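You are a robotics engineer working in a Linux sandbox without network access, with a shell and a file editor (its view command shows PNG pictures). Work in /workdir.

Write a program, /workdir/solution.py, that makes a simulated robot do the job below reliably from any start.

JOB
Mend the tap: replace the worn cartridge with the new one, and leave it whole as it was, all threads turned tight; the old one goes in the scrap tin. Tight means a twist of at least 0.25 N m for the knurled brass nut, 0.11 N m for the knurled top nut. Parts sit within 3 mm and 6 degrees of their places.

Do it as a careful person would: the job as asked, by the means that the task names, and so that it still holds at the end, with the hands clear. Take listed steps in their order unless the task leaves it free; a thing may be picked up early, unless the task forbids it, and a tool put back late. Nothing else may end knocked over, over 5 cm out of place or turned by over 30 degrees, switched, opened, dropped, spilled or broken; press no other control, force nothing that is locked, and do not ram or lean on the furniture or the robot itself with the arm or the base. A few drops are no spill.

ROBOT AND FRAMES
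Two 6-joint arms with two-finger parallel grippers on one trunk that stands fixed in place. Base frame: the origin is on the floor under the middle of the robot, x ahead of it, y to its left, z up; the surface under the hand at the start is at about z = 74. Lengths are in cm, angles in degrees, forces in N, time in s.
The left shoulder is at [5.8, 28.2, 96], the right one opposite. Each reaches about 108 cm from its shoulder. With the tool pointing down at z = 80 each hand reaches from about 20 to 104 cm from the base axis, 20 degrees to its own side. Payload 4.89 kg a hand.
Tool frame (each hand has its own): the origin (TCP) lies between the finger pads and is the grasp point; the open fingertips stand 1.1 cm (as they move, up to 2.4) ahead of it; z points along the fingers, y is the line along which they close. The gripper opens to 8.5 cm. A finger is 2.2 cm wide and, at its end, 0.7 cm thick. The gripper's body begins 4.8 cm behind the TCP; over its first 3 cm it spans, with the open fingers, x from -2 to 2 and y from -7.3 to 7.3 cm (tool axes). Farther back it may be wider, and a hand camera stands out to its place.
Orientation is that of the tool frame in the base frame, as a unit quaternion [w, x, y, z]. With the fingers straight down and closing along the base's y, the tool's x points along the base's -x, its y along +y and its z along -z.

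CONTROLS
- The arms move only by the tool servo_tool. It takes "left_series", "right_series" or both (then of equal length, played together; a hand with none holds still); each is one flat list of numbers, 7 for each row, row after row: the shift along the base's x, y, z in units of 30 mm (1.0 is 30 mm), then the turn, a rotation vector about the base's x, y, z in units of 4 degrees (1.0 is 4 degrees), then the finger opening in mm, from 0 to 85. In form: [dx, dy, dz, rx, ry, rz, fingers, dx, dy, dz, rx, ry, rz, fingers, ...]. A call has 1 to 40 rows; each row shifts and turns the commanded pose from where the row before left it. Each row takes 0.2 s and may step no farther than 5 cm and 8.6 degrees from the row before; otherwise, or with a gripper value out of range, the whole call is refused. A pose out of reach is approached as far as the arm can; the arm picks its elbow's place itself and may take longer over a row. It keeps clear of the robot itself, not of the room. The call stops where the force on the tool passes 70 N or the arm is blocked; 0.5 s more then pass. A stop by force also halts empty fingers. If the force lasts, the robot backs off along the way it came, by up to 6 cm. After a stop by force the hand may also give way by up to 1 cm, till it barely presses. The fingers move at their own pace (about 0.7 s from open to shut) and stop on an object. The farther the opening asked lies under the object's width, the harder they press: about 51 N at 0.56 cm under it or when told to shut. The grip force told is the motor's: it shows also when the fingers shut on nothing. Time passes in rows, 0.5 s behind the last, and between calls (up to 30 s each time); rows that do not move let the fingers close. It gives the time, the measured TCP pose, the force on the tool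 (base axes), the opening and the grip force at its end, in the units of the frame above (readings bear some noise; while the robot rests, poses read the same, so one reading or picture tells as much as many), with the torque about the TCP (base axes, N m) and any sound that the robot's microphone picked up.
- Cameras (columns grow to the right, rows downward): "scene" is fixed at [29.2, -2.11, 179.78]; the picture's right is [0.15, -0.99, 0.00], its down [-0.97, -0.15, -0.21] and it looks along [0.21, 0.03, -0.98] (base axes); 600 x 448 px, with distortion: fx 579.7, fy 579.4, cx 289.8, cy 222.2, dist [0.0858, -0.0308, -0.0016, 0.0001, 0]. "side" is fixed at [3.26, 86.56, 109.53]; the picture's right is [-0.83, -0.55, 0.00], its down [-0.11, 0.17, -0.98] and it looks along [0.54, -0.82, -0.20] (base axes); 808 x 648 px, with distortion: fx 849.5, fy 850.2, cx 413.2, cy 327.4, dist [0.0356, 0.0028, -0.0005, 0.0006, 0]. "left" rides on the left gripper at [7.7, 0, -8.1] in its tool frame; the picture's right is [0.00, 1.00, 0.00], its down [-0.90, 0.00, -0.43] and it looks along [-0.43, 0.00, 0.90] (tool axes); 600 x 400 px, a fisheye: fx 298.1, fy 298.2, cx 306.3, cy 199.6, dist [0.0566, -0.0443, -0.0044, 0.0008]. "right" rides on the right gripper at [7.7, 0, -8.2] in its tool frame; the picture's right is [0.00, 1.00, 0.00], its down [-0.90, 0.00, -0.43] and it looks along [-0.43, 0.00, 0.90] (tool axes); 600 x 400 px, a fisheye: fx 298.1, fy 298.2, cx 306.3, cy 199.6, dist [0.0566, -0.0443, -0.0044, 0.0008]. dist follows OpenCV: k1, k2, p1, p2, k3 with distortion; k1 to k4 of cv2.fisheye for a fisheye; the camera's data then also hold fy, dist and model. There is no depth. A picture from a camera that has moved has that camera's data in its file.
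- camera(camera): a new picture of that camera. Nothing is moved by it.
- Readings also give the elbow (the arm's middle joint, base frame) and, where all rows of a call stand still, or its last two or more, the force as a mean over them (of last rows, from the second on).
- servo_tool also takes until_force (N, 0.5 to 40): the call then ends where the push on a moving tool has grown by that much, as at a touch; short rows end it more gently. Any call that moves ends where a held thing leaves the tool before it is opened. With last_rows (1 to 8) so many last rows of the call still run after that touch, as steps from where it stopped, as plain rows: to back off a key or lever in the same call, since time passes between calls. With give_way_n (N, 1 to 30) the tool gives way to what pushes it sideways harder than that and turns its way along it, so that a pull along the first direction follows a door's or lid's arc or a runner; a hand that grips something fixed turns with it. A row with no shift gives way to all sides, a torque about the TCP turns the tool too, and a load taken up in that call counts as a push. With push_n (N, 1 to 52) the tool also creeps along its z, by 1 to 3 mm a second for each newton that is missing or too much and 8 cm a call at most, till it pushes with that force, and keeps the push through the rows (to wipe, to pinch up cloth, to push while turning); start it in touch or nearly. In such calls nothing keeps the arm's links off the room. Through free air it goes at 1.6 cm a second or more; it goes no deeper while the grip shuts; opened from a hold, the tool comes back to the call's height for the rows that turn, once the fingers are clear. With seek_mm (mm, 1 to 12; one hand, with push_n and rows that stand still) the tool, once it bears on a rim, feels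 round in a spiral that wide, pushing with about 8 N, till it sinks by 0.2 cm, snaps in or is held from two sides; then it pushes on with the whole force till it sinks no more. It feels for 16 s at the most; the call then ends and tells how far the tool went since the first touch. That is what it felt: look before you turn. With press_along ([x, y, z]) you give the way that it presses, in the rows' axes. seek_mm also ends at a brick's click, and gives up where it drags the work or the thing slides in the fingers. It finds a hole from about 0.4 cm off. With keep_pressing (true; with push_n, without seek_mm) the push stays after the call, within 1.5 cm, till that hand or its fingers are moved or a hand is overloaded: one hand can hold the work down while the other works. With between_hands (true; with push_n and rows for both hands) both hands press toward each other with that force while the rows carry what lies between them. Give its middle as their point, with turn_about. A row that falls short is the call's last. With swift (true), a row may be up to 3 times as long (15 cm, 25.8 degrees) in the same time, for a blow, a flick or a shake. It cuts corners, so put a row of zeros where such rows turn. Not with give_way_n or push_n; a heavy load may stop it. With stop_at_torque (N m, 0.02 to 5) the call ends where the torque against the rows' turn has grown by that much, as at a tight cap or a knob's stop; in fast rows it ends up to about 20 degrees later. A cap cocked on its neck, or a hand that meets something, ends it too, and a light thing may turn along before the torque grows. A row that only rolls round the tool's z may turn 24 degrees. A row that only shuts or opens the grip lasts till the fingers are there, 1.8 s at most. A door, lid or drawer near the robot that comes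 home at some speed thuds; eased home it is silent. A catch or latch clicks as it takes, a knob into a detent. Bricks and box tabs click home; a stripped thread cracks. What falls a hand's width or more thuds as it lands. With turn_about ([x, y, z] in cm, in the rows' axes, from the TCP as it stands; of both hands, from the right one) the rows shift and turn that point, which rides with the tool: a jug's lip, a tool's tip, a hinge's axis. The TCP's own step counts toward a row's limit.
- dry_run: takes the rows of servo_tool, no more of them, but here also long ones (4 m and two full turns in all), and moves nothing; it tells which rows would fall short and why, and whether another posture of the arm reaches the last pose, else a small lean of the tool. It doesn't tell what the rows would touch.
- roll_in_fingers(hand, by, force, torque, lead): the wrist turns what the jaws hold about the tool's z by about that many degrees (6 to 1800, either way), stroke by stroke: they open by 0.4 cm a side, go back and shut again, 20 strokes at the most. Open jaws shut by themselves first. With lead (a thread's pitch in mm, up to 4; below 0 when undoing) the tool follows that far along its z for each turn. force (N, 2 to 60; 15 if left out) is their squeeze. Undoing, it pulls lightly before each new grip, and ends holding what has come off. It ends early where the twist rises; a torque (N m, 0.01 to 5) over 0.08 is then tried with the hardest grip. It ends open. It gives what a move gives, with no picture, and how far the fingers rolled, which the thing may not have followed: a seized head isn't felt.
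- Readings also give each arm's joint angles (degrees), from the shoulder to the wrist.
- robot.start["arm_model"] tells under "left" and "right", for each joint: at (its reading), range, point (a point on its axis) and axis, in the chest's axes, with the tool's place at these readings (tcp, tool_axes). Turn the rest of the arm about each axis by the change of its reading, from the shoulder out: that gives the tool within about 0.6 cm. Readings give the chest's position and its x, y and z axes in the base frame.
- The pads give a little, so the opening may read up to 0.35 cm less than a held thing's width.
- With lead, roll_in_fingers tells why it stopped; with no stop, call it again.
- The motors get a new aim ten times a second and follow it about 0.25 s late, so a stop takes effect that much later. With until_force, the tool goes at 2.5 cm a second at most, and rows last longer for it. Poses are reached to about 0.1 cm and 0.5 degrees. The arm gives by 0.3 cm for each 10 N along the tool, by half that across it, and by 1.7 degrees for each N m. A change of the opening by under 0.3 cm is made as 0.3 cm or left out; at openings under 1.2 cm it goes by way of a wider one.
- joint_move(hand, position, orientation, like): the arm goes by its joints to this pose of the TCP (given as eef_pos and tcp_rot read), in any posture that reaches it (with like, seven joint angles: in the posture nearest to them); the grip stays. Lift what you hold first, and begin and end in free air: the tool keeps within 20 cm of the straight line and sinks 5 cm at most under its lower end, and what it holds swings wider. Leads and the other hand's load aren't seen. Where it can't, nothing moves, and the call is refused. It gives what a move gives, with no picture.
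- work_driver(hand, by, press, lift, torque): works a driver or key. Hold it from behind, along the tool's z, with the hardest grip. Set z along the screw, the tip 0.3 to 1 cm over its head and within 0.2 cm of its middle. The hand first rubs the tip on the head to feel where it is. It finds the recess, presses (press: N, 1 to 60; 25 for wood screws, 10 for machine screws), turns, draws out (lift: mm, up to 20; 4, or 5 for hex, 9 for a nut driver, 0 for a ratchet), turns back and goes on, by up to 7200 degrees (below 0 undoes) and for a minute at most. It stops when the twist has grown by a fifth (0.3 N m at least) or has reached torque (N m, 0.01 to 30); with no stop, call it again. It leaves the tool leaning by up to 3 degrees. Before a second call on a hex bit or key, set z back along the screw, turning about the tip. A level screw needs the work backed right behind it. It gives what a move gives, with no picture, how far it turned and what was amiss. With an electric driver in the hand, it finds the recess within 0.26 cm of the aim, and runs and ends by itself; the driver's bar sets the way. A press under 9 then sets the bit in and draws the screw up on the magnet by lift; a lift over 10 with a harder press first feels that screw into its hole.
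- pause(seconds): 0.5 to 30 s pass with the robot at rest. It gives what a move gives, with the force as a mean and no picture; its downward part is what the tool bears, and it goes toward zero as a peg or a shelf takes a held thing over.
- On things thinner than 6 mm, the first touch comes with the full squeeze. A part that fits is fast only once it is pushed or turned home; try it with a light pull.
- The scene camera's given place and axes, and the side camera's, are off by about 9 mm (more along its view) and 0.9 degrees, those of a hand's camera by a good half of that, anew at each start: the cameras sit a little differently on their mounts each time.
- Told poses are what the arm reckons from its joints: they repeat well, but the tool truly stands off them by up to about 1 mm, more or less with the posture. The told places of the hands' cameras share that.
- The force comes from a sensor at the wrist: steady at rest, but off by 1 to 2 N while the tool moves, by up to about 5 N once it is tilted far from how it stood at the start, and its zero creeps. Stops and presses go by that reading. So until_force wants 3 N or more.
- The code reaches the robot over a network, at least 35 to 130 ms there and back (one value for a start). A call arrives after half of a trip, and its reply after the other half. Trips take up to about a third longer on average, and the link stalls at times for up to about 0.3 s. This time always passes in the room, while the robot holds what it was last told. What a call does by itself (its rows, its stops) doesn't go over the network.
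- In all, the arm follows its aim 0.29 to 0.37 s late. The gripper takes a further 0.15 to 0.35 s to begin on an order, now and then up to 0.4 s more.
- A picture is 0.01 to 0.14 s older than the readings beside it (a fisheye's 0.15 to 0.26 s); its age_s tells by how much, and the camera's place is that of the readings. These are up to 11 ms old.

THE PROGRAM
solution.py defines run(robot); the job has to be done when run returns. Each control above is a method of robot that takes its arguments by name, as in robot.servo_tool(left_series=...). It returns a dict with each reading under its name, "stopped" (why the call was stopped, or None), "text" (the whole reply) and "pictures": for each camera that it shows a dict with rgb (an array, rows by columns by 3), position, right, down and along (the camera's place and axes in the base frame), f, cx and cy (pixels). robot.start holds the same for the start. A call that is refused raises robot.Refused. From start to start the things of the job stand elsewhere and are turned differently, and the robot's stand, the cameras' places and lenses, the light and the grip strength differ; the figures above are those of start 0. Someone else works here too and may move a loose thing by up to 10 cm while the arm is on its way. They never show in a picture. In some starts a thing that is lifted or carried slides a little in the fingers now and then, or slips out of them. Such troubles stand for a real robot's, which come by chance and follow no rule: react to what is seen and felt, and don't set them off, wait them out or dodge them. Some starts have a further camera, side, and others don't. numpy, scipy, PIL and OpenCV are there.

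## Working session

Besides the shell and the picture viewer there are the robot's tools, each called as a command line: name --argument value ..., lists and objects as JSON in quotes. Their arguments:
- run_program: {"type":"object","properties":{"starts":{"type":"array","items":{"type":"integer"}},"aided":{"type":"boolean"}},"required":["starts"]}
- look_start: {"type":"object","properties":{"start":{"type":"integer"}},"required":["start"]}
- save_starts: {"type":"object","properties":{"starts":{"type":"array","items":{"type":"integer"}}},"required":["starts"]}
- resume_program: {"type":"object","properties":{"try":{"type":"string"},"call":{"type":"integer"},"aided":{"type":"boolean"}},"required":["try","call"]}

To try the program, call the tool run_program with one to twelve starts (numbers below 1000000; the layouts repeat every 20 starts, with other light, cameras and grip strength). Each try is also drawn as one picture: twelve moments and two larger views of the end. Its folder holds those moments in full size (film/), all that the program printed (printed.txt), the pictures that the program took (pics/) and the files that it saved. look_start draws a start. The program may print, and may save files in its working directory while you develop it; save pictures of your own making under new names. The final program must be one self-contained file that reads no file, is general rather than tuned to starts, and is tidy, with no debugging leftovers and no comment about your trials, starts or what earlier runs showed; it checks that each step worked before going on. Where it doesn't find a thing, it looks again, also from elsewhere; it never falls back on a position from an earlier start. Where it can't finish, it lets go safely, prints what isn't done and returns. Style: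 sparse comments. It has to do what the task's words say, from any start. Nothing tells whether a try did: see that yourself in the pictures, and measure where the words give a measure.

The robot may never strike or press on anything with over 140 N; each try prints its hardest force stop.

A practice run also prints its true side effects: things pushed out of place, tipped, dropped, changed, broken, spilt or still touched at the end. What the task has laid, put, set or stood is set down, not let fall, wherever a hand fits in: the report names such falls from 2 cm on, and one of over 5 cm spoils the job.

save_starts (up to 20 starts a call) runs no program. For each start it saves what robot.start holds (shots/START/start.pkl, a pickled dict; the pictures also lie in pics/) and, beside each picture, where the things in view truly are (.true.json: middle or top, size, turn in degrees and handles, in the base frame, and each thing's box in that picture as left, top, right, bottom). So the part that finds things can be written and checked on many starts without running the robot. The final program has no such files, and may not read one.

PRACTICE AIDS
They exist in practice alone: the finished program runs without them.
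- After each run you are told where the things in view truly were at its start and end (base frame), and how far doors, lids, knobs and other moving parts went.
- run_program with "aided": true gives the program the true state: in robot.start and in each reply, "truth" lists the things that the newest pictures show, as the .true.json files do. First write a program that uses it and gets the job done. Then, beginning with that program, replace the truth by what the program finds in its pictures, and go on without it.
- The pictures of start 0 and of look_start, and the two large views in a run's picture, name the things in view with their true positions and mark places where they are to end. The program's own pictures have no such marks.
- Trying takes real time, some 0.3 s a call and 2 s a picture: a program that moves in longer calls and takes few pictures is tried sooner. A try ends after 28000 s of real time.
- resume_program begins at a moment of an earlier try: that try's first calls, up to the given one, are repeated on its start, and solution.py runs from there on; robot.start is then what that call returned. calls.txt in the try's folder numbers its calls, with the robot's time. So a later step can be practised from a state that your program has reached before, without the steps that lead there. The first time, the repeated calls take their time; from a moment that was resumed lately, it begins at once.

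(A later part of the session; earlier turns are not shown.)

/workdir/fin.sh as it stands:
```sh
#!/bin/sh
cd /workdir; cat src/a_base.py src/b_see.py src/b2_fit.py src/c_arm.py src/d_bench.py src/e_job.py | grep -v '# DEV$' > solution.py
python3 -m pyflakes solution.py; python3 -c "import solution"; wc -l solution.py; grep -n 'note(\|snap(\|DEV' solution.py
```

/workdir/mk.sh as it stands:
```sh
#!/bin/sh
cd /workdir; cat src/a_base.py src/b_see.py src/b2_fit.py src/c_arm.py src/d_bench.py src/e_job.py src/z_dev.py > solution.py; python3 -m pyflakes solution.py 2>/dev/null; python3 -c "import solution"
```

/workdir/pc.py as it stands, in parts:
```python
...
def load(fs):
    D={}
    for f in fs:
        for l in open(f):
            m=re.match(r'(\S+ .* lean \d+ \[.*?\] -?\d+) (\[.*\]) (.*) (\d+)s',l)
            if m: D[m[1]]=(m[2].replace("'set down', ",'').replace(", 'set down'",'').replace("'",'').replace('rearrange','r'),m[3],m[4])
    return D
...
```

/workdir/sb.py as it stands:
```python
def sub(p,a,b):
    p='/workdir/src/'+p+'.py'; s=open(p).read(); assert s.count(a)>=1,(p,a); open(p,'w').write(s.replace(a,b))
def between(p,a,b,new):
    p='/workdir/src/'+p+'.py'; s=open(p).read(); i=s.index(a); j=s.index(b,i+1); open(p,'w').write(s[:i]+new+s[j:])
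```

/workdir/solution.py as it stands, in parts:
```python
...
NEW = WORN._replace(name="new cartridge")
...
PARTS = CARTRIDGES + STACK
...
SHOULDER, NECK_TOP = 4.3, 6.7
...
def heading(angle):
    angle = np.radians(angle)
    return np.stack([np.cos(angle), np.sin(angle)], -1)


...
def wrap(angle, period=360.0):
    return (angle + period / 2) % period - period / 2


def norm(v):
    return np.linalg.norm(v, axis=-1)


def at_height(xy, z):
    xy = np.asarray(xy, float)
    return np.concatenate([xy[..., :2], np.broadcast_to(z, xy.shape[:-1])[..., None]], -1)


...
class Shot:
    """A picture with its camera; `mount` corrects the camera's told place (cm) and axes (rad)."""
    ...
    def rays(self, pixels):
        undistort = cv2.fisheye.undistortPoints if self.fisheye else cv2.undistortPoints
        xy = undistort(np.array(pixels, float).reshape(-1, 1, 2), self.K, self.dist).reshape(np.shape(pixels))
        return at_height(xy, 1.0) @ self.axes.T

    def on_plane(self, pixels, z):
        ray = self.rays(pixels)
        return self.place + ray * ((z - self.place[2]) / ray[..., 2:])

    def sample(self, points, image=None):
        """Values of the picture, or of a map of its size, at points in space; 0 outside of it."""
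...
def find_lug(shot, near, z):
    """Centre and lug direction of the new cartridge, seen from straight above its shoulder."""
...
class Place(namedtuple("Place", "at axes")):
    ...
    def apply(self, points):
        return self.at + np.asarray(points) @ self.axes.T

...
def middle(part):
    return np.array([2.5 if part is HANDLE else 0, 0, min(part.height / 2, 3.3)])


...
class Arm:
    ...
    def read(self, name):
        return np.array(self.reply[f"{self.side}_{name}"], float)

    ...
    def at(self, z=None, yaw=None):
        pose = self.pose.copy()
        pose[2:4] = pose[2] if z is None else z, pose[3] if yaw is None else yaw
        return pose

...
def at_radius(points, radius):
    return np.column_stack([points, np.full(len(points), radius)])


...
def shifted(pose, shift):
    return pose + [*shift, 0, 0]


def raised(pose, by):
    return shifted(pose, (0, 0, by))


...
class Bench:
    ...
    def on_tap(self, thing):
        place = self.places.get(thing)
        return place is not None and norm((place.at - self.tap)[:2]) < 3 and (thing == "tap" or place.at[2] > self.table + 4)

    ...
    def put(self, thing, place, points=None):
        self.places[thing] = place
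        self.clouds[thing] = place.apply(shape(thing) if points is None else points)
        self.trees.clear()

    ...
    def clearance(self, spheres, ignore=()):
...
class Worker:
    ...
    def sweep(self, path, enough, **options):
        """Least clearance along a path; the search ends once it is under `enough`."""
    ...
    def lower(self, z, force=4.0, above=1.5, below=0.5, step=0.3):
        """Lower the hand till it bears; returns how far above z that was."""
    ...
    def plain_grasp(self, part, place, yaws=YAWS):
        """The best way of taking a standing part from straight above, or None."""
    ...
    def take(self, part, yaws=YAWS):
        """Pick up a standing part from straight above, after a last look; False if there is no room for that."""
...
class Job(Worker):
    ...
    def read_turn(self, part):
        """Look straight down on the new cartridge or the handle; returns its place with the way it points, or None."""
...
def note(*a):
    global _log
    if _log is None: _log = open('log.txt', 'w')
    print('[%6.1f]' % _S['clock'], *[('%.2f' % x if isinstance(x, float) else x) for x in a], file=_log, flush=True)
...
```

View /workdir/v/m.png

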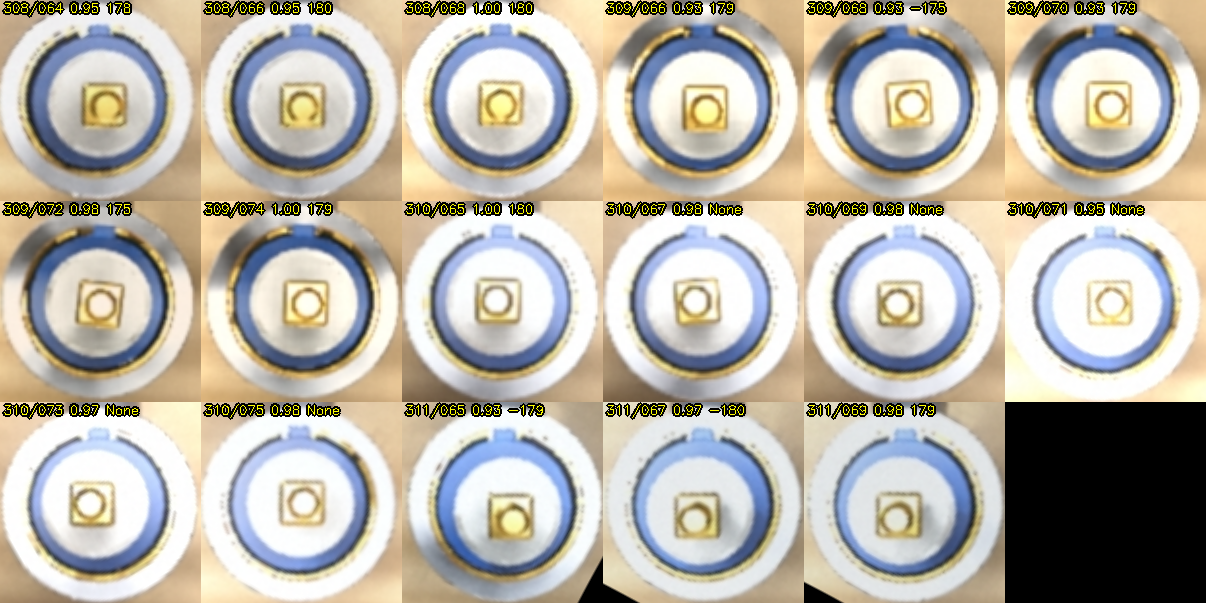

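```bash
cd /workdir && python3 - <<'E'
from sb import sub
sub('b_see','''def find_lug(shot, near, z):
    """Centre and lug direction of the new cartridge, seen from straight above its shoulder."""''','''def find_lug(shot, near, z, seated):
    """Centre and lug direction of the new cartridge, seen from straight above its shoulder."""''')
sub('b_see','''    top = int(bump.argmax())
    offsets''','''    if seated:
        bump[np.abs(angles - 180) > 20] = 0
    top = int(bump.argmax())
    offsets''')
sub('e_job','''        arm, known = self.arm, self.bench.places[part]
        arm.opening = 4.2''','''        arm, known, seated = self.arm, self.bench.places[part], self.bench.on_tap(part)
        arm.opening = 4.2''')
sub('e_job','0.2 if self.bench.on_tap(part) else 1.0','0.2 if seated else 1.0')
sub('e_job','known.at[2] + SHOULDER)','known.at[2] + SHOULDER, seated)')
E
./mk.sh; cat > t_lg.py <<'E'
import glob, pk
from solution import *
E=[]
for f in sorted(glob.glob('runs/034*/*read_turn_new.pk')):
    P=pk.load(f); s=Shot(P,P['mount']); t=[t for t in P['truth'] if t['name']=='new cartridge']
    if not t or t[0]['centre'][2]<82: continue
    t=t[0]; c=np.array(t['centre'][:2])+[0.15,0]
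    r=find_lug(s,c,82.8,True); E.append((t['yaw']+90, round(float(wrap(r[1]-180)),1) if r else None))
print(E)
E
python3 t_lg.py
```

```text
[(-1.0, -1.7), (5.0, 5.2), (0.0, -0.4), (-7.0, -5.6), (-1.0, -0.2), (-1.0, None), (-1.0, -0.8), (5.0, None), (5.0, 5.4), (0.0, None), (0.0, -0.7), (-7.0, None), (-7.0, -5.2), (-2.0, None), (-2.0, -0.6), (-1.0, -1.5), (-1.0, -0.0), (5.0, 5.7), (5.0, 5.5), (5.0, 4.6), (0.0, -0.4), (0.0, 1.3), (0.0, -0.3), (-6.0, -6.4), (0.0, -0.4), (0.0, 0.3), (0.0, 0.2), (0.0, 0.7), (0.0, 0.7), (6.0, 6.1), (0.0, 0.3), (-6.0, -6.7), (-1.0, -1.2)]
```

```bash
cd /workdir && python3 - <<'E'
from sb import sub
sub('d_bench','''        return self.clearance(at_radius(place.apply([middle(part)]), 0.45), (part, "tap")) > 0
''','''        centre = place.apply(middle(part))
        others = [self.places[other].apply(middle(other)) for other in PARTS if other in self.places and other is not part]
        return self.clearance(at_radius([centre], 0.45), (part, "tap")) > 0 and all(norm(centre - at) > 1.5 for at in others)
''')
E
./fin.sh; cat > lint.py <<'E'
import ast, collections, builtins, symtable
src=open('solution.py').read(); T=ast.parse(src)
loads=collections.Counter([n.id for n in ast.walk(T) if isinstance(n,ast.Name) and isinstance(n.ctx,ast.Load)]+[n.attr for n in ast.walk(T) if isinstance(n,ast.Attribute) and isinstance(n.ctx,ast.Load)])
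for n in ast.walk(T):
    if isinstance(n,(ast.FunctionDef,ast.ClassDef)) and not loads[n.name] and n.name not in('run','__init__'): print('unused def',n.name)
    if isinstance(n,ast.alias) and not loads[(n.asname or n.name)]: print('unused import',n.name)
    if isinstance(n,ast.Attribute) and isinstance(n.ctx,ast.Store) and not loads[n.attr]: print('unused attr',n.attr)
    if isinstance(n,ast.FunctionDef):
        L={m.id for m in ast.walk(n) if isinstance(m,ast.Name) and isinstance(m.ctx,ast.Load)}
        S={m.id for m in ast.walk(n) if isinstance(m,ast.Name) and isinstance(m.ctx,ast.Store)}|{a.arg for a in n.args.args}
        for s in S-L-{'_','self'}: print('unused local',n.name,s)
for n in T.body:
    if isinstance(n,ast.Assign):
        for m in ast.walk(n):
            if isinstance(m,ast.Name) and isinstance(m.ctx,ast.Store) and not loads[m.id]: print('unused const',m.id)
import solution
def walk(t):
    for s in t.get_symbols():
        if s.is_global() and s.is_referenced() and not hasattr(solution,s.get_name()) and not hasattr(builtins,s.get_name()): print('undefined',t.get_name(),s.get_name())
    for c in t.get_children(): walk(c)
walk(symtable.symtable(src,'s','exec'))
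print('longest',max(map(len,src.split('\n'))), [i+1 for i,l in enumerate(src.split('\n')) if len(l)>130])
E
python3 lint.py; grep -n '#' solution.py; grep -n 'open(\|pickle\|truth\|sleep' solution.py; sed -n '/def read_turn/,/def slide(self)/p' solution.py
```

```text
1865 solution.py
unused def on_plane
unused local joints out
unused local turn_over miss
longest 131 [1453]
18:# seat: underside above the table when fitted; hold: grasp point above the underside;
19:# profile: (radius, height) round the section, with a corner at each hole or change of colour;
20:# twist: torque to tighten to (N m)
989:    # ---- getting about ----
1054:    # ---- looking ----
1238:    # ---- gripping ----
1276:    # ---- room at the tap ----
1301:    # ---- loose parts ----
1578:    # ---- threads ----
1641:    # ---- taking apart ----
1693:    # ---- putting together ----
1821:    # ---- the whole job ----
    def read_turn(self, part):
        """Look straight down on the new cartridge or the handle; returns its place with the way it points, or None."""
        arm, known, seated = self.arm, self.bench.places[part], self.bench.on_tap(part)
        arm.opening = 4.2
        top = known.apply([6.5, 0, 5] if part is HANDLE else [0, 0, part.height])
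        poses = [np.array([*(top + at_height(7.4 * heading(yaw), height)), yaw, 0])
                 for height in (3.2, 5.7, 9.2) for yaw in sorted(YAWS[::2], key=lambda yaw: abs(yaw - 30))]
        for pose in [pose for pose in poses if self.margin(pose) > 1.3][:3]:
            self.go(pose)
            shot = arm.look()
            place, score = follow(part, [shot], known, 0.2 if seated else 1.0)
            if part is HANDLE and score > SEEN:
                return place
            if part is NEW and (lug := find_lug(shot, place.at, known.at[2] + SHOULDER, seated)):
                return standing(lug[0], known.at[2], lug[1])
        return None

    def square_up(self, part):
        """Turn a fitted part within its play till it points along the spout."""
        for _ in range(3):
            place = self.read_turn(part)
            if place is None or abs(wrap(180 - place.turn)) < 2.2:
                return
            hover = self.seize(part)
            self.arm.move(self.arm.at(yaw=hover[3] + np.clip(wrap(180 - place.turn), -6, 6)), rest=2)
            self.release()
            self.arm.move(self.arm.at(z=hover[2]))

    def fetch(self, part):
        """Take a part so that it can go on the tap the way round that it belongs."""
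        bench = self.bench
        self.take_off(part)
        at_tap = np.array([yaw for yaw in YAWS[1:-1] if self.tap_room(part.width + 1.8, yaw) > 1.0])
        for _ in range(5):
            known = bench.places[part]
            if part is NEW and (known := self.plain_grasp(NEW, known) and self.read_turn(NEW)):
                bench.put(NEW, known)
            turn = wrap(180 - bench.places[part].turn)
            if known and not part.pitch and self.take(part, wrap(at_tap - turn)):
                return
            if part is not NEW and self.take(part):
                return
            self.rearrange(part, turn * (part is NEW))
        raise Setback(f"the {part.name} cannot be taken the right way round")
    def slide(self):
python3.13: No module named pyflakes
```

```bash
cd /workdir && sed -n 1453p solution.py && python3 - <<'E'
from sb import sub, between
between('a_base','    def on_plane(self','    def sample(self','')
sub('c_arm','out, side = at_height(heading(pan), 0.0), at_height(heading(pan + 90), 0.0)','side = at_height(heading(pan + 90), 0.0)')
sub('e_job','miss = self.lower(start[2], 6.0, below=1.5)','self.lower(start[2], 6.0, below=1.5)')
sub('e_job','note("swung", miss, ','note("swung", ')
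sub('e_job','''            if self.sweep([raised(start, 3.5), start, *(shifted(start, -way) for way in swing)], 0.3, opening=grasp.opening) < 0.3:
''','''            path = [raised(start, 3.5), start, *(shifted(start, -way) for way in swing)]
            if self.sweep(path, 0.3, opening=grasp.opening) < 0.3:
''')
sub('e_job','''            known = bench.places[part]
            if part is NEW and (known := self.plain_grasp(NEW, known) and self.read_turn(NEW)):
                bench.put(NEW, known)
            turn = wrap(180 - bench.places[part].turn)
            if known and not part.pitch and self.take(part, wrap(at_tap - turn)):
''','''            place = bench.places[part]
            if part is NEW:
                place = self.read_turn(NEW) if self.plain_grasp(NEW, place) else None
                bench.put(NEW, place or bench.places[NEW])
            turn = wrap(180 - bench.places[part].turn)
            if place and not part.pitch and self.take(part, wrap(at_tap - turn)):
''')
E
sed -i 's/^python3 -m pyflakes solution.py; /python3 lint.py; /' fin.sh; ./fin.sh; cp -r src src_v4; md5sum solution.py
```

```text
            if self.sweep([raised(start, 3.5), start, *(shifted(start, -way) for way in swing)], 0.3, opening=grasp.opening) < 0.3:
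unused def rays
longest 127 []
1863 solution.py
e47708e15833f2d6303228146c541058  solution.py
```

```bash
cd /workdir && python3 - <<'E'
from sb import between
between('a_base','    def rays(self','    def sample(self','')
E
./fin.sh; rm -r src_v4; cp -r src src_v4; md5sum solution.py
```

```text
longest 127 []
1858 solution.py
2e4e4f239d04c6ea1771cbd21b0312af  solution.py
```

run_program --starts '[410,411,412,413,414,415,416,417,418,419]'

```text
start 410: the program ran to its end; ended at 836 s after 505 calls; force stops 0; side effects: none; picture: runs/035_start410/film.png
truly, at the start (base frame, cm): new cartridge middle [61.7, 23.2, 78.6], turned 131.0 degrees; chrome handle middle [69.8, 13.0, 86.0], turned -90.0 degrees; chrome dome middle [73.0, 13.0, 83.3], turned -90.0 degrees; knurled top nut middle [73.0, 13.0, 87.7], turned -90.0 degrees; scrap tin top [67.0, -4.5, 74.4], turned -90.0 degrees; scrap tin middle [67.0, -4.5, 75.4], turned -90.0 degrees; leaflet middle [77.8, 44.1, 88.3], turned -96.0 degrees; teal mailer left inner wall middle [70.6, -18.2, 74.1], turned to 0.0 degrees (shut 90.0, open 0.0); teal mailer left wall top middle [70.6, -21.4, 74.1], turned to 0.0 degrees (shut 90.0, open 0.0); teal mailer left front ear middle [62.1, -25.5, 74.1], turned to -0.0 degrees (shut 90.0, open 0.0); teal mailer left outer wall middle [70.6, -24.7, 74.1], turned to -0.0 degrees (shut 90.0, open 0.0); teal mailer left back ear middle [79.1, -25.5, 74.1], turned to 0.0 degrees (shut 90.0, open 0.0); wall lamp plug middle [89.8, 46.2, 112.2], turned -90.0 degrees; teal mailer front wall middle [62.0, -37.0, 74.1], turned to 0.0 degrees (shut 90.0, open 0.0); teal mailer middle [70.6, -37.0, 74.1], turned -90.0 degrees; teal mailer left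 lid wing middle [87.7, -26.7, 74.1], turned to 0.0 degrees (shut 90.0, open 0.0)
truly, at the end (base frame, cm): new cartridge middle [72.9, 13.0, 83.1], turned -91.0 degrees; chrome handle middle [69.8, 13.0, 86.0], turned -91.0 degrees; chrome dome middle [73.0, 13.0, 83.3], turned -90.0 degrees; knurled top nut middle [73.0, 13.0, 87.7], turned -4.0 degrees; worn cartridge middle [66.8, -4.5, 79.0], turned -75.0 degrees; scrap tin top [67.0, -4.5, 74.4], turned -90.0 degrees; scrap tin middle [67.0, -4.5, 75.4], turned -90.0 degrees; teal mailer left inner wall middle [70.6, -18.2, 74.1], turned to 0.0 degrees (shut 90.0, open 0.0); teal mailer left wall top middle [70.6, -21.4, 74.1], turned to 0.0 degrees (shut 90.0, open 0.0); teal mailer left outer wall middle [70.6, -24.7, 74.1], turned to -0.0 degrees (shut 90.0, open 0.0); teal mailer left front ear middle [62.1, -25.5, 74.1], turned to -0.0 degrees (shut 90.0, open 0.0)
truly, parts that move: teal mailer left inner wall turns from 90 (shut) to 0 (open) degrees: 0 at the start, 0 to 0 on the way, 0 at the end; teal mailer left wall top turns from 90 (shut) to 0 (open) degrees: 0 at the start, 0 to 0 on the way, 0 at the end; teal mailer left front ear turns from 90 (shut) to 0 (open) degrees: -0 at the start, -0 to -0 on the way, -0 at the end; teal mailer left outer wall turns from 90 (shut) to 0 (open) degrees: -0 at the start, -0 to -0 on the way, -0 at the end; teal mailer left back ear turns from 90 (shut) to 0 (open) degrees: 0 at the start, 0 to 0 on the way, 0 at the end; teal mailer front wall turns from 90 (shut) to 0 (open) degrees: 0 at the start, 0 to 0 on the way, 0 at the end; teal mailer left lid wing turns from 90 (shut) to 0 (open) degrees: 0 at the start, 0 to 0 on the way, 0 at the end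; teal mailer back wall turns from 90 (shut) to 0 (open) degrees: -0 at the start, -0 to -0 on the way, -0 at the end
The tap is mended.

start 411: the program ran to its end; ended at 836 s after 494 calls; force stops 0; side effects: none; picture: runs/035_start411/film.png
truly, at the start (base frame, cm): new cartridge middle [74.5, 7.3, 78.6], turned 160.0 degrees; chrome handle middle [79.8, 3.0, 86.0], turned -90.0 degrees; chrome dome middle [83.0, 3.0, 83.3], turned -90.0 degrees; knurled top nut middle [83.0, 3.0, 87.7], turned -90.0 degrees; scrap tin top [77.0, -14.5, 74.4], turned -90.0 degrees; leaflet middle [87.3, 33.8, 88.3], turned -101.0 degrees; wall lamp plug middle [99.8, 36.2, 112.2], turned -90.0 degrees; teal mailer left front ear middle [72.1, -35.5, 74.1], turned to -0.0 degrees (shut 90.0, open 0.0); teal mailer left wall top middle [80.6, -31.4, 74.1], turned to 0.0 degrees (shut 90.0, open 0.0); teal mailer left inner wall middle [80.6, -28.2, 74.1], turned to 0.0 degrees (shut 90.0, open 0.0); teal mailer left outer wall middle [80.6, -34.7, 74.1], turned to -0.0 degrees (shut 90.0, open 0.0); teal mailer front wall middle [72.0, -47.0, 74.1], turned to 0.0 degrees (shut 90.0, open 0.0); scrap tin middle [77.0, -14.5, 75.4], turned -90.0 degrees; teal mailer middle [80.6, -47.0, 74.1], turned -90.0 degrees; wall lamp cord middle [99.5, 29.5, 134.3]; teal mailer left back ear middle [89.1, -35.5, 74.1], turned to 0.0 degrees (shut 90.0, open 0.0)
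truly, at the end (base frame, cm): new cartridge middle [82.9, 2.9, 83.1], turned -90.0 degrees; chrome handle middle [79.8, 2.9, 86.0], turned -90.0 degrees; chrome dome middle [83.0, 3.0, 83.3], turned -90.0 degrees; knurled top nut middle [83.0, 3.0, 87.7], turned -64.0 degrees; worn cartridge middle [76.0, -13.6, 79.0], turned -76.0 degrees; scrap tin middle [77.0, -14.5, 75.4], turned -90.0 degrees; teal mailer left inner wall middle [80.6, -28.2, 74.1], turned to 0.0 degrees (shut 90.0, open 0.0); teal mailer left wall top middle [80.6, -31.4, 74.1], turned to 0.0 degrees (shut 90.0, open 0.0); teal mailer left front ear middle [72.1, -35.5, 74.1], turned to -0.0 degrees (shut 90.0, open 0.0); teal mailer left outer wall middle [80.6, -34.7, 74.1], turned to -0.0 degrees (shut 90.0, open 0.0)
truly, parts that move: teal mailer left front ear turns from 90 (shut) to 0 (open) degrees: -0 at the start, -0 to -0 on the way, -0 at the end; teal mailer left wall top turns from 90 (shut) to 0 (open) degrees: 0 at the start, 0 to 0 on the way, 0 at the end; teal mailer left inner wall turns from 90 (shut) to 0 (open) degrees: 0 at the start, 0 to 0 on the way, 0 at the end; teal mailer left outer wall turns from 90 (shut) to 0 (open) degrees: -0 at the start, -0 to -0 on the way, -0 at the end; teal mailer front wall turns from 90 (shut) to 0 (open) degrees: 0 at the start, 0 to 0 on the way, 0 at the end; teal mailer left back ear turns from 90 (shut) to 0 (open) degrees: 0 at the start, 0 to 0 on the way, 0 at the end; teal mailer left lid wing turns from 90 (shut) to 0 (open) degrees: 0 at the start, 0 to 0 on the way, 0 at the end; teal mailer back wall turns from 90 (shut) to 0 (open) degrees: -0 at the start, -0 to -0 on the way, -0 at the end
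The tap is mended.

start 412: the program ran to its end; ended at 886 s after 526 calls; force stops 0; side effects: none; picture: runs/035_start412/film.png
truly, at the start (base frame, cm): new cartridge middle [78.7, 29.1, 78.6], turned -145.0 degrees; chrome handle middle [79.8, 3.0, 86.0], turned -90.0 degrees; chrome dome middle [83.0, 3.0, 83.3], turned -90.0 degrees; knurled top nut middle [83.0, 3.0, 87.7], turned -90.0 degrees; scrap tin top [71.5, 5.0, 74.4], turned 90.0 degrees; teal mailer left front ear middle [72.1, -35.5, 74.1], turned to -0.0 degrees (shut 90.0, open 0.0); teal mailer left inner wall middle [80.6, -28.2, 74.1], turned to 0.0 degrees (shut 90.0, open 0.0); teal mailer left wall top middle [80.6, -31.4, 74.1], turned to 0.0 degrees (shut 90.0, open 0.0); scrap tin middle [71.5, 5.0, 75.4], turned 90.0 degrees; teal mailer left outer wall middle [80.6, -34.7, 74.1], turned to -0.0 degrees (shut 90.0, open 0.0)
truly, at the end (base frame, cm): new cartridge middle [82.9, 3.0, 83.1], turned -90.0 degrees; chrome handle middle [79.9, 3.0, 86.0], turned -90.0 degrees; chrome dome middle [83.0, 3.0, 83.3], turned -90.0 degrees; knurled top nut middle [83.0, 3.0, 87.7], turned 109.0 degrees; worn cartridge middle [69.6, 7.0, 79.0], turned -135.0 degrees; scrap tin top [71.5, 5.0, 74.4], turned 90.0 degrees; scrap tin middle [71.5, 5.0, 75.4], turned 90.0 degrees; teal mailer left inner wall middle [80.6, -28.2, 74.1], turned to 0.0 degrees (shut 90.0, open 0.0); teal mailer left wall top middle [80.6, -31.4, 74.1], turned to 0.0 degrees (shut 90.0, open 0.0); teal mailer left front ear middle [72.1, -35.5, 74.1], turned to -0.0 degrees (shut 90.0, open 0.0); teal mailer left outer wall middle [80.6, -34.7, 74.1], turned to -0.0 degrees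 (shut 90.0, open 0.0)
truly, parts that move: teal mailer left front ear turns from 90 (shut) to 0 (open) degrees: -0 at the start, -0 to -0 on the way, -0 at the end; teal mailer left inner wall turns from 90 (shut) to 0 (open) degrees: 0 at the start, 0 to 0 on the way, 0 at the end; teal mailer left wall top turns from 90 (shut) to 0 (open) degrees: 0 at the start, 0 to 0 on the way, 0 at the end; teal mailer left outer wall turns from 90 (shut) to 0 (open) degrees: -0 at the start, -0 to -0 on the way, -0 at the end; teal mailer left back ear turns from 90 (shut) to 0 (open) degrees: 0 at the start, 0 to 0 on the way, 0 at the end; teal mailer left lid wing turns from 90 (shut) to 0 (open) degrees: 0 at the start, 0 to 0 on the way, 0 at the end; teal mailer front wall turns from 90 (shut) to 0 (open) degrees: 0 at the start, 0 to 0 on the way, 0 at the end; teal mailer back wall turns from 90 (shut) to 0 (open) degrees: -0 at the start, -0 to -0 on the way, -0 at the end
The tap is mended.

start 413: the program ran to its end; ended at 1063 s after 558 calls; force stops 0; side effects: none; picture: runs/035_start413/film.png
truly, at the start (base frame, cm): new cartridge middle [87.7, 15.3, 78.6], turned -57.0 degrees; chrome handle middle [74.8, 13.0, 86.0], turned -90.0 degrees; chrome dome middle [78.0, 13.0, 83.3], turned -90.0 degrees; knurled top nut middle [78.0, 13.0, 87.7], turned -90.0 degrees; scrap tin top [72.0, -4.5, 74.4], turned -90.0 degrees; teal mailer left front ear middle [67.1, -25.5, 74.1], turned to -0.0 degrees (shut 90.0, open 0.0); scrap tin middle [72.0, -4.5, 75.4], turned -90.0 degrees; leaflet middle [82.6, 43.6, 88.3], turned -83.0 degrees; teal mailer left inner wall middle [75.6, -18.2, 74.1], turned to 0.0 degrees (shut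 90.0, open 0.0); teal mailer left wall top middle [75.6, -21.4, 74.1], turned to 0.0 degrees (shut 90.0, open 0.0); teal mailer left outer wall middle [75.6, -24.7, 74.1], turned to -0.0 degrees (shut 90.0, open 0.0); wall lamp plug middle [94.8, 46.2, 112.2], turned -90.0 degrees; teal mailer front wall middle [67.0, -37.0, 74.1], turned to 0.0 degrees (shut 90.0, open 0.0); teal mailer left back ear middle [84.1, -25.5, 74.1], turned to 0.0 degrees (shut 90.0, open 0.0); teal mailer middle [75.6, -37.0, 74.1], turned -90.0 degrees
truly, at the end (base frame, cm): new cartridge middle [77.8, 13.0, 83.1], turned -90.0 degrees; chrome handle middle [74.8, 13.0, 86.0], turned -90.0 degrees; chrome dome middle [78.0, 13.0, 83.3], turned -91.0 degrees; knurled top nut middle [78.0, 13.0, 87.7], turned -66.0 degrees; worn cartridge middle [71.8, -4.6, 79.0], turned -75.0 degrees; scrap tin top [72.0, -4.5, 74.4], turned -90.0 degrees; scrap tin middle [72.0, -4.5, 75.4], turned -90.0 degrees; teal mailer left inner wall middle [75.6, -18.2, 74.1], turned to 0.0 degrees (shut 90.0, open 0.0); teal mailer left wall top middle [75.6, -21.4, 74.1], turned to 0.0 degrees (shut 90.0, open 0.0); teal mailer left outer wall middle [75.6, -24.7, 74.1], turned to -0.0 degrees (shut 90.0, open 0.0); teal mailer left front ear middle [67.1, -25.5, 74.1], turned to -0.0 degrees (shut 90.0, open 0.0); teal mailer left back ear middle [84.1, -25.5, 74.1], turned to 0.0 degrees (shut 90.0, open 0.0)
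truly, parts that move: teal mailer left front ear turns from 90 (shut) to 0 (open) degrees: -0 at the start, -0 to -0 on the way, -0 at the end; teal mailer left inner wall turns from 90 (shut) to 0 (open) degrees: 0 at the start, 0 to 0 on the way, 0 at the end; teal mailer left wall top turns from 90 (shut) to 0 (open) degrees: 0 at the start, 0 to 0 on the way, 0 at the end; teal mailer left outer wall turns from 90 (shut) to 0 (open) degrees: -0 at the start, -0 to -0 on the way, -0 at the end; teal mailer front wall turns from 90 (shut) to 0 (open) degrees: 0 at the start, 0 to 0 on the way, 0 at the end; teal mailer left back ear turns from 90 (shut) to 0 (open) degrees: 0 at the start, 0 to 0 on the way, 0 at the end; teal mailer left lid wing turns from 90 (shut) to 0 (open) degrees: 0 at the start, 0 to 0 on the way, 0 at the end; teal mailer back wall turns from 90 (shut) to 0 (open) degrees: -0 at the start, -0 to -0 on the way, -0 at the end
trying again: the fingers met something on the way to a part
The tap is mended.

start 414: the program ran to its end; ended at 868 s after 493 calls; force stops 0; side effects: none; picture: runs/035_start414/film.png
truly, at the start (base frame, cm): new cartridge middle [62.9, 13.6, 78.6], turned -162.0 degrees; chrome handle middle [69.7, -2.0, 86.0], turned -90.0 degrees; chrome dome middle [73.0, -2.0, 83.3], turned -90.0 degrees; knurled top nut middle [73.0, -2.0, 87.7], turned -90.0 degrees; scrap tin top [67.0, -19.5, 74.4], turned -90.0 degrees; teal mailer left inner wall middle [70.6, -33.2, 74.1], turned to 0.0 degrees (shut 90.0, open 0.0); scrap tin middle [67.0, -19.5, 75.4], turned -90.0 degrees; teal mailer left wall top middle [70.6, -36.4, 74.1], turned to 0.0 degrees (shut 90.0, open 0.0); wall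 lamp plug middle [89.8, 31.2, 112.2], turned -90.0 degrees; teal mailer left outer wall middle [70.6, -39.7, 74.1], turned to -0.0 degrees (shut 90.0, open 0.0); teal mailer left front ear middle [62.1, -40.5, 74.1], turned to -0.0 degrees (shut 90.0, open 0.0); leaflet middle [81.6, 29.5, 88.3], turned -93.0 degrees; teal mailer left back ear middle [79.1, -40.5, 74.1], turned to 0.0 degrees (shut 90.0, open 0.0); teal mailer left lid wing middle [87.7, -41.7, 74.1], turned to 0.0 degrees (shut 90.0, open 0.0); teal mailer middle [70.6, -52.0, 74.1], turned -90.0 degrees; teal mailer front wall middle [62.0, -52.0, 74.1], turned to 0.0 degrees (shut 90.0, open 0.0)
truly, at the end (base frame, cm): new cartridge middle [72.9, -2.0, 83.1], turned -91.0 degrees; chrome handle middle [69.8, -2.0, 86.0], turned -91.0 degrees; chrome dome middle [73.0, -2.0, 83.3], turned -90.0 degrees; knurled top nut middle [73.0, -2.0, 87.7], turned -106.0 degrees; worn cartridge middle [66.8, -19.6, 79.0], turned -75.0 degrees; scrap tin top [67.0, -19.5, 74.4], turned -90.0 degrees; scrap tin middle [67.0, -19.5, 75.4], turned -90.0 degrees; teal mailer left inner wall middle [70.6, -33.2, 74.1], turned to 0.0 degrees (shut 90.0, open 0.0); teal mailer left wall top middle [70.6, -36.4, 74.1], turned to 0.0 degrees (shut 90.0, open 0.0); teal mailer left outer wall middle [70.6, -39.7, 74.1], turned to -0.0 degrees (shut 90.0, open 0.0); teal mailer left front ear middle [62.1, -40.5, 74.1], turned to -0.0 degrees (shut 90.0, open 0.0); teal mailer left back ear middle [79.1, -40.5, 74.1], turned to 0.0 degrees (shut 90.0, open 0.0)
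truly, parts that move: teal mailer left inner wall turns from 90 (shut) to 0 (open) degrees: 0 at the start, 0 to 0 on the way, 0 at the end; teal mailer left wall top turns from 90 (shut) to 0 (open) degrees: 0 at the start, 0 to 0 on the way, 0 at the end; teal mailer left outer wall turns from 90 (shut) to 0 (open) degrees: -0 at the start, -0 to -0 on the way, -0 at the end; teal mailer left front ear turns from 90 (shut) to 0 (open) degrees: -0 at the start, -0 to -0 on the way, -0 at the end; teal mailer left back ear turns from 90 (shut) to 0 (open) degrees: 0 at the start, 0 to 0 on the way, 0 at the end; teal mailer left lid wing turns from 90 (shut) to 0 (open) degrees: 0 at the start, 0 to 0 on the way, 0 at the end; teal mailer front wall turns from 90 (shut) to 0 (open) degrees: 0 at the start, 0 to 0 on the way, 0 at the end; teal mailer lid turns from 90 (shut) to 0 (open) degrees: -0 at the start, -0 to -0 on the way, -0 at the end
The tap is mended.

start 415: the program ran to its end; ended at 1244 s after 687 calls; force stops 0; side effects: none; picture: runs/035_start415/film.png
truly, at the start (base frame, cm): new cartridge middle [91.5, -4.3, 78.6], turned -104.0 degrees; chrome handle middle [74.8, 8.0, 86.0], turned -90.0 degrees; chrome dome middle [78.0, 8.0, 83.3], turned -90.0 degrees; knurled top nut middle [78.0, 8.0, 87.7], turned -90.0 degrees; scrap tin top [72.0, -9.5, 74.4], turned -90.0 degrees; teal mailer left front ear middle [67.1, -30.5, 74.1], turned to -0.0 degrees (shut 90.0, open 0.0); teal mailer left inner wall middle [75.6, -23.2, 74.1], turned to 0.0 degrees (shut 90.0, open 0.0); teal mailer left wall top middle [75.6, -26.4, 74.1], turned to 0.0 degrees (shut 90.0, open 0.0); scrap tin middle [72.0, -9.5,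 75.4], turned -90.0 degrees; teal mailer left outer wall middle [75.6, -29.7, 74.1], turned to -0.0 degrees (shut 90.0, open 0.0); teal mailer front wall middle [67.0, -42.0, 74.1], turned to 0.0 degrees (shut 90.0, open 0.0); teal mailer left back ear middle [84.1, -30.5, 74.1], turned to 0.0 degrees (shut 90.0, open 0.0); teal mailer middle [75.6, -42.0, 74.1], turned -90.0 degrees; leaflet middle [86.1, 38.4, 88.3], turned -91.0 degrees
truly, at the end (base frame, cm): new cartridge middle [77.9, 8.0, 83.1], turned -90.0 degrees; chrome handle middle [74.8, 8.1, 86.0], turned -92.0 degrees; chrome dome middle [78.0, 8.0, 83.3], turned -90.0 degrees; knurled top nut middle [78.0, 8.0, 87.7], turned 50.0 degrees; worn cartridge middle [71.9, -9.5, 79.0], turned -75.0 degrees; scrap tin top [72.0, -9.5, 74.4], turned -90.0 degrees; scrap tin middle [72.0, -9.5, 75.4], turned -90.0 degrees; teal mailer left inner wall middle [75.6, -23.2, 74.1], turned to 0.0 degrees (shut 90.0, open 0.0); teal mailer left wall top middle [75.6, -26.4, 74.1], turned to 0.0 degrees (shut 90.0, open 0.0); teal mailer left outer wall middle [75.6, -29.7, 74.1], turned to -0.0 degrees (shut 90.0, open 0.0); teal mailer left front ear middle [67.1, -30.5, 74.1], turned to -0.0 degrees (shut 90.0, open 0.0); teal mailer left back ear middle [84.1, -30.5, 74.1], turned to 0.0 degrees (shut 90.0, open 0.0)
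truly, parts that move: teal mailer left front ear turns from 90 (shut) to 0 (open) degrees: -0 at the start, -0 to -0 on the way, -0 at the end; teal mailer left inner wall turns from 90 (shut) to 0 (open) degrees: 0 at the start, 0 to 0 on the way, 0 at the end; teal mailer left wall top turns from 90 (shut) to 0 (open) degrees: 0 at the start, 0 to 0 on the way, 0 at the end; teal mailer left outer wall turns from 90 (shut) to 0 (open) degrees: -0 at the start, -0 to -0 on the way, -0 at the end; teal mailer front wall turns from 90 (shut) to 0 (open) degrees: 0 at the start, 0 to 0 on the way, 0 at the end; teal mailer left back ear turns from 90 (shut) to 0 (open) degrees: 0 at the start, 0 to 0 on the way, 0 at the end; teal mailer left lid wing turns from 90 (shut) to 0 (open) degrees: 0 at the start, 0 to 0 on the way, 0 at the end; teal mailer back wall turns from 90 (shut) to 0 (open) degrees: -0 at the start, -0 to -0 on the way, -0 at the end
trying again: it slipped out of the fingers
trying again: it slipped out of the fingers
trying again: the dome is not in the fingers as it should be
The tap is mended.

start 416: the program ran to its end; ended at 1238 s after 636 calls; force stops 0; side effects: none; picture: runs/035_start416/film.png
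truly, at the start (base frame, cm): new cartridge middle [69.8, 5.5, 78.6], turned 42.0 degrees; chrome handle middle [74.7, 3.0, 86.0], turned -90.0 degrees; chrome dome middle [78.0, 3.0, 83.3], turned -90.0 degrees; knurled top nut middle [78.0, 3.0, 87.7], turned -90.0 degrees; scrap tin top [72.0, -14.5, 74.4], turned -90.0 degrees; scrap tin middle [72.0, -14.5, 75.4], turned -90.0 degrees; teal mailer left front ear middle [67.1, -35.5, 74.1], turned to -0.0 degrees (shut 90.0, open 0.0); leaflet middle [81.8, 33.4, 88.3], turned -104.0 degrees; teal mailer left inner wall middle [75.6, -28.2, 74.1], turned to 0.0 degrees (shut 90.0, open 0.0); teal mailer left wall top middle [75.6, -31.4, 74.1], turned to 0.0 degrees (shut 90.0, open 0.0); teal mailer left outer wall middle [75.6, -34.7, 74.1], turned to -0.0 degrees (shut 90.0, open 0.0); wall lamp plug middle [94.7, 36.2, 112.2], turned -90.0 degrees
truly, at the end (base frame, cm): new cartridge middle [77.9, 3.0, 83.1], turned -90.0 degrees; chrome handle middle [74.8, 3.1, 86.0], turned -91.0 degrees; chrome dome middle [78.0, 3.0, 83.3], turned -90.0 degrees; knurled top nut middle [78.0, 3.0, 87.7], turned 108.0 degrees; worn cartridge middle [71.8, -14.3, 79.0], turned -75.0 degrees; scrap tin top [72.0, -14.5, 74.4], turned -90.0 degrees; scrap tin middle [72.0, -14.5, 75.4], turned -90.0 degrees; teal mailer left inner wall middle [75.6, -28.2, 74.1], turned to 0.0 degrees (shut 90.0, open 0.0); teal mailer left wall top middle [75.6, -31.4, 74.1], turned to 0.0 degrees (shut 90.0, open 0.0); teal mailer left outer wall middle [75.6, -34.7, 74.1], turned to -0.0 degrees (shut 90.0, open 0.0); teal mailer left front ear middle [67.1, -35.5, 74.1], turned to -0.0 degrees (shut 90.0, open 0.0); teal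 mailer left back ear middle [84.1, -35.5, 74.1], turned to 0.0 degrees (shut 90.0, open 0.0)
truly, parts that move: teal mailer left front ear turns from 90 (shut) to 0 (open) degrees: -0 at the start, -0 to -0 on the way, -0 at the end; teal mailer left inner wall turns from 90 (shut) to 0 (open) degrees: 0 at the start, 0 to 0 on the way, 0 at the end; teal mailer left wall top turns from 90 (shut) to 0 (open) degrees: 0 at the start, 0 to 0 on the way, 0 at the end; teal mailer left outer wall turns from 90 (shut) to 0 (open) degrees: -0 at the start, -0 to -0 on the way, -0 at the end; teal mailer left back ear turns from 90 (shut) to 0 (open) degrees: 0 at the start, 0 to 0 on the way, 0 at the end; teal mailer left lid wing turns from 90 (shut) to 0 (open) degrees: 0 at the start, 0 to 0 on the way, 0 at the end; teal mailer back wall turns from 90 (shut) to 0 (open) degrees: -0 at the start, -0 to -0 on the way, -0 at the end; teal mailer lid turns from 90 (shut) to 0 (open) degrees: -0 at the start, -0 to -0 on the way, -0 at the end
trying again: the hand cannot get at the new cartridge
trying again: the new cartridge is not where it was
trying again: the hand cannot get at the new cartridge
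trying again: the hand cannot get at the new cartridge
trying again: the hand cannot get at the new cartridge
The tap is mended.

start 417: the program ran to its end; ended at 905 s after 520 calls; force stops 0; side effects: none; picture: runs/035_start417/film.png
truly, at the start (base frame, cm): new cartridge middle [60.6, -3.7, 78.6], turned -132.0 degrees; chrome handle middle [69.8, 3.0, 86.0], turned -90.0 degrees; chrome dome middle [73.0, 3.0, 83.3], turned -90.0 degrees; knurled top nut middle [73.0, 3.0, 87.7], turned -90.0 degrees; scrap tin top [67.0, -14.5, 74.4], turned -90.0 degrees; leaflet middle [74.4, 31.5, 88.3], turned -98.0 degrees; scrap tin middle [67.0, -14.5, 75.4], turned -90.0 degrees; wall lamp plug middle [89.8, 36.2, 112.2], turned -90.0 degrees; teal mailer left front ear middle [62.1, -35.5, 74.1], turned to -0.0 degrees (shut 90.0, open 0.0); teal mailer left inner wall middle [70.6, -28.2, 74.1], turned to 0.0 degrees (shut 90.0, open 0.0); teal mailer left wall top middle [70.6, -31.4, 74.1], turned to 0.0 degrees (shut 90.0, open 0.0); teal mailer left outer wall middle [70.6, -34.7, 74.1], turned to -0.0 degrees (shut 90.0, open 0.0)
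truly, at the end (base frame, cm): new cartridge middle [72.9, 3.0, 83.1], turned -91.0 degrees; chrome handle middle [69.8, 3.0, 86.0], turned -91.0 degrees; chrome dome middle [73.0, 3.0, 83.3], turned -90.0 degrees; knurled top nut middle [73.0, 3.0, 87.7], turned -6.0 degrees; worn cartridge middle [67.1, -14.7, 79.0], turned -75.0 degrees; scrap tin top [67.0, -14.5, 74.4], turned -90.0 degrees; scrap tin middle [67.0, -14.5, 75.4], turned -90.0 degrees; teal mailer left inner wall middle [70.6, -28.2, 74.1], turned to 0.0 degrees (shut 90.0, open 0.0); teal mailer left wall top middle [70.6, -31.4, 74.1], turned to 0.0 degrees (shut 90.0, open 0.0); teal mailer left outer wall middle [70.6, -34.7, 74.1], turned to -0.0 degrees (shut 90.0, open 0.0); teal mailer left front ear middle [62.1, -35.5, 74.1], turned to -0.0 degrees (shut 90.0, open 0.0); teal mailer left back ear middle [79.1, -35.5, 74.1], turned to 0.0 degrees (shut 90.0, open 0.0)
truly, parts that move: teal mailer left front ear turns from 90 (shut) to 0 (open) degrees: -0 at the start, -0 to -0 on the way, -0 at the end; teal mailer left inner wall turns from 90 (shut) to 0 (open) degrees: 0 at the start, 0 to 0 on the way, 0 at the end; teal mailer left wall top turns from 90 (shut) to 0 (open) degrees: 0 at the start, 0 to 0 on the way, 0 at the end; teal mailer left outer wall turns from 90 (shut) to 0 (open) degrees: -0 at the start, -0 to -0 on the way, -0 at the end; teal mailer left back ear turns from 90 (shut) to 0 (open) degrees: 0 at the start, 0 to 0 on the way, 0 at the end; teal mailer left lid wing turns from 90 (shut) to 0 (open) degrees: 0 at the start, 0 to 0 on the way, 0 at the end; teal mailer back wall turns from 90 (shut) to 0 (open) degrees: -0 at the start, -0 to -0 on the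 way, -0 at the end; teal mailer lid turns from 90 (shut) to 0 (open) degrees: -0 at the start, -0 to -0 on the way, -0 at the end
The tap is mended.

start 418: the program ran to its end; ended at 1055 s after 576 calls; force stops 0; side effects: none; picture: runs/035_start418/film.png
truly, at the start (base frame, cm): new cartridge middle [75.0, -12.5, 78.6], turned -153.0 degrees; chrome handle middle [79.7, -7.0, 86.0], turned -90.0 degrees; chrome dome middle [83.0, -7.0, 83.3], turned -90.0 degrees; knurled top nut middle [83.0, -7.0, 87.7], turned -90.0 degrees; scrap tin top [77.0, -24.5, 74.4], turned -90.0 degrees; scrap tin middle [77.0, -24.5, 75.4], turned -90.0 degrees; teal mailer left front ear middle [72.1, -45.5, 74.1], turned to -0.0 degrees (shut 90.0, open 0.0); teal mailer left inner wall middle [80.6, -38.2, 74.1], turned to 0.0 degrees (shut 90.0, open 0.0); teal mailer left wall top middle [80.6, -41.4, 74.1], turned to 0.0 degrees (shut 90.0, open 0.0); teal mailer left outer wall middle [80.6, -44.7, 74.1], turned to -0.0 degrees (shut 90.0, open 0.0)
truly, at the end (base frame, cm): new cartridge middle [82.9, -7.0, 83.1], turned -90.0 degrees; chrome handle middle [79.9, -7.1, 86.0], turned -90.0 degrees; chrome dome middle [83.0, -7.0, 83.3], turned -97.0 degrees; knurled top nut middle [83.0, -7.0, 87.7], turned 83.0 degrees; worn cartridge middle [76.8, -24.6, 79.0], turned -75.0 degrees; scrap tin top [77.0, -24.5, 74.4], turned -90.0 degrees; scrap tin middle [77.0, -24.5, 75.4], turned -90.0 degrees; teal mailer left inner wall middle [80.6, -38.2, 74.1], turned to 0.0 degrees (shut 90.0, open 0.0); teal mailer left wall top middle [80.6, -41.4, 74.1], turned to 0.0 degrees (shut 90.0, open 0.0); teal mailer left outer wall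 middle [80.6, -44.7, 74.1], turned to -0.0 degrees (shut 90.0, open 0.0); teal mailer left front ear middle [72.1, -45.5, 74.1], turned to -0.0 degrees (shut 90.0, open 0.0); teal mailer left back ear middle [89.1, -45.5, 74.1], turned to 0.0 degrees (shut 90.0, open 0.0)
truly, parts that move: teal mailer left front ear turns from 90 (shut) to 0 (open) degrees: -0 at the start, -0 to -0 on the way, -0 at the end; teal mailer left inner wall turns from 90 (shut) to 0 (open) degrees: 0 at the start, 0 to 0 on the way, 0 at the end; teal mailer left wall top turns from 90 (shut) to 0 (open) degrees: 0 at the start, 0 to 0 on the way, 0 at the end; teal mailer left outer wall turns from 90 (shut) to 0 (open) degrees: -0 at the start, -0 to -0 on the way, -0 at the end; teal mailer left back ear turns from 90 (shut) to 0 (open) degrees: 0 at the start, 0 to 0 on the way, 0 at the end; teal mailer left lid wing turns from 90 (shut) to 0 (open) degrees: 0 at the start, 0 to 0 on the way, 0 at the end; teal mailer back wall turns from 90 (shut) to 0 (open) degrees: -0 at the start, -0 to -0 on the way, -0 at the end; teal mailer lid turns from 90 (shut) to 0 (open) degrees: -0 at the start, -0 to -0 on the way, -0 at the end
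trying again: it slipped out of the fingers
trying again: the scrap tin is not to be seen
The tap is mended.

start 419: the program ran to its end; ended at 906 s after 506 calls; force stops 0; side effects: none; picture: runs/035_start419/film.png
truly, at the start (base frame, cm): new cartridge middle [60.5, 9.9, 78.6], turned -91.0 degrees; chrome handle middle [69.8, 13.0, 86.0], turned -90.0 degrees; chrome dome middle [73.0, 13.0, 83.3], turned -90.0 degrees; knurled top nut middle [73.0, 13.0, 87.7], turned -90.0 degrees; scrap tin top [67.0, -4.5, 74.4], turned -90.0 degrees; leaflet middle [78.4, 44.3, 88.3], turned -82.0 degrees; scrap tin middle [67.0, -4.5, 75.4], turned -90.0 degrees; wall lamp plug middle [89.8, 46.2, 112.2], turned -90.0 degrees; teal mailer left front ear middle [62.1, -25.5, 74.1], turned to -0.0 degrees (shut 90.0, open 0.0); teal mailer left inner wall middle [70.6, -18.2, 74.1], turned to 0.0 degrees (shut 90.0, open 0.0); teal mailer left wall top middle [70.6, -21.4, 74.1], turned to 0.0 degrees (shut 90.0, open 0.0); teal mailer left outer wall middle [70.6, -24.7, 74.1], turned to -0.0 degrees (shut 90.0, open 0.0); teal mailer front wall middle [62.0, -37.0, 74.1], turned to 0.0 degrees (shut 90.0, open 0.0); teal mailer left back ear middle [79.1, -25.5, 74.1], turned to 0.0 degrees (shut 90.0, open 0.0); teal mailer middle [70.6, -37.0, 74.1], turned -90.0 degrees; wall lamp cord middle [89.5, 39.5, 134.3]
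truly, at the end (base frame, cm): new cartridge middle [72.8, 13.0, 83.1], turned -90.0 degrees; chrome handle middle [69.8, 13.0, 86.0], turned -90.0 degrees; chrome dome middle [73.0, 13.0, 83.3], turned -91.0 degrees; knurled top nut middle [73.0, 13.0, 87.7], turned -64.0 degrees; worn cartridge middle [66.9, -4.5, 79.0], turned -74.0 degrees; scrap tin top [67.0, -4.5, 74.4], turned -90.0 degrees; scrap tin middle [67.0, -4.5, 75.4], turned -90.0 degrees; teal mailer left inner wall middle [70.6, -18.2, 74.1], turned to 0.0 degrees (shut 90.0, open 0.0); teal mailer left wall top middle [70.6, -21.4, 74.1], turned to 0.0 degrees (shut 90.0, open 0.0); teal mailer left outer wall middle [70.6, -24.7, 74.1], turned to -0.0 degrees (shut 90.0, open 0.0); teal mailer left front ear middle [62.1, -25.5, 74.1], turned to -0.0 degrees (shut 90.0, open 0.0); teal mailer left back ear middle [79.1, -25.5, 74.1], turned to 0.0 degrees (shut 90.0, open 0.0)
truly, parts that move: teal mailer left front ear turns from 90 (shut) to 0 (open) degrees: -0 at the start, -0 to -0 on the way, -0 at the end; teal mailer left inner wall turns from 90 (shut) to 0 (open) degrees: 0 at the start, 0 to 0 on the way, 0 at the end; teal mailer left wall top turns from 90 (shut) to 0 (open) degrees: 0 at the start, 0 to 0 on the way, 0 at the end; teal mailer left outer wall turns from 90 (shut) to 0 (open) degrees: -0 at the start, -0 to -0 on the way, -0 at the end; teal mailer front wall turns from 90 (shut) to 0 (open) degrees: 0 at the start, 0 to 0 on the way, 0 at the end; teal mailer left back ear turns from 90 (shut) to 0 (open) degrees: 0 at the start, 0 to 0 on the way, 0 at the end; teal mailer left lid wing turns from 90 (shut) to 0 (open) degrees: 0 at the start, 0 to 0 on the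 way, 0 at the end; teal mailer back wall turns from 90 (shut) to 0 (open) degrees: -0 at the start, -0 to -0 on the way, -0 at the end
The tap is mended.
```

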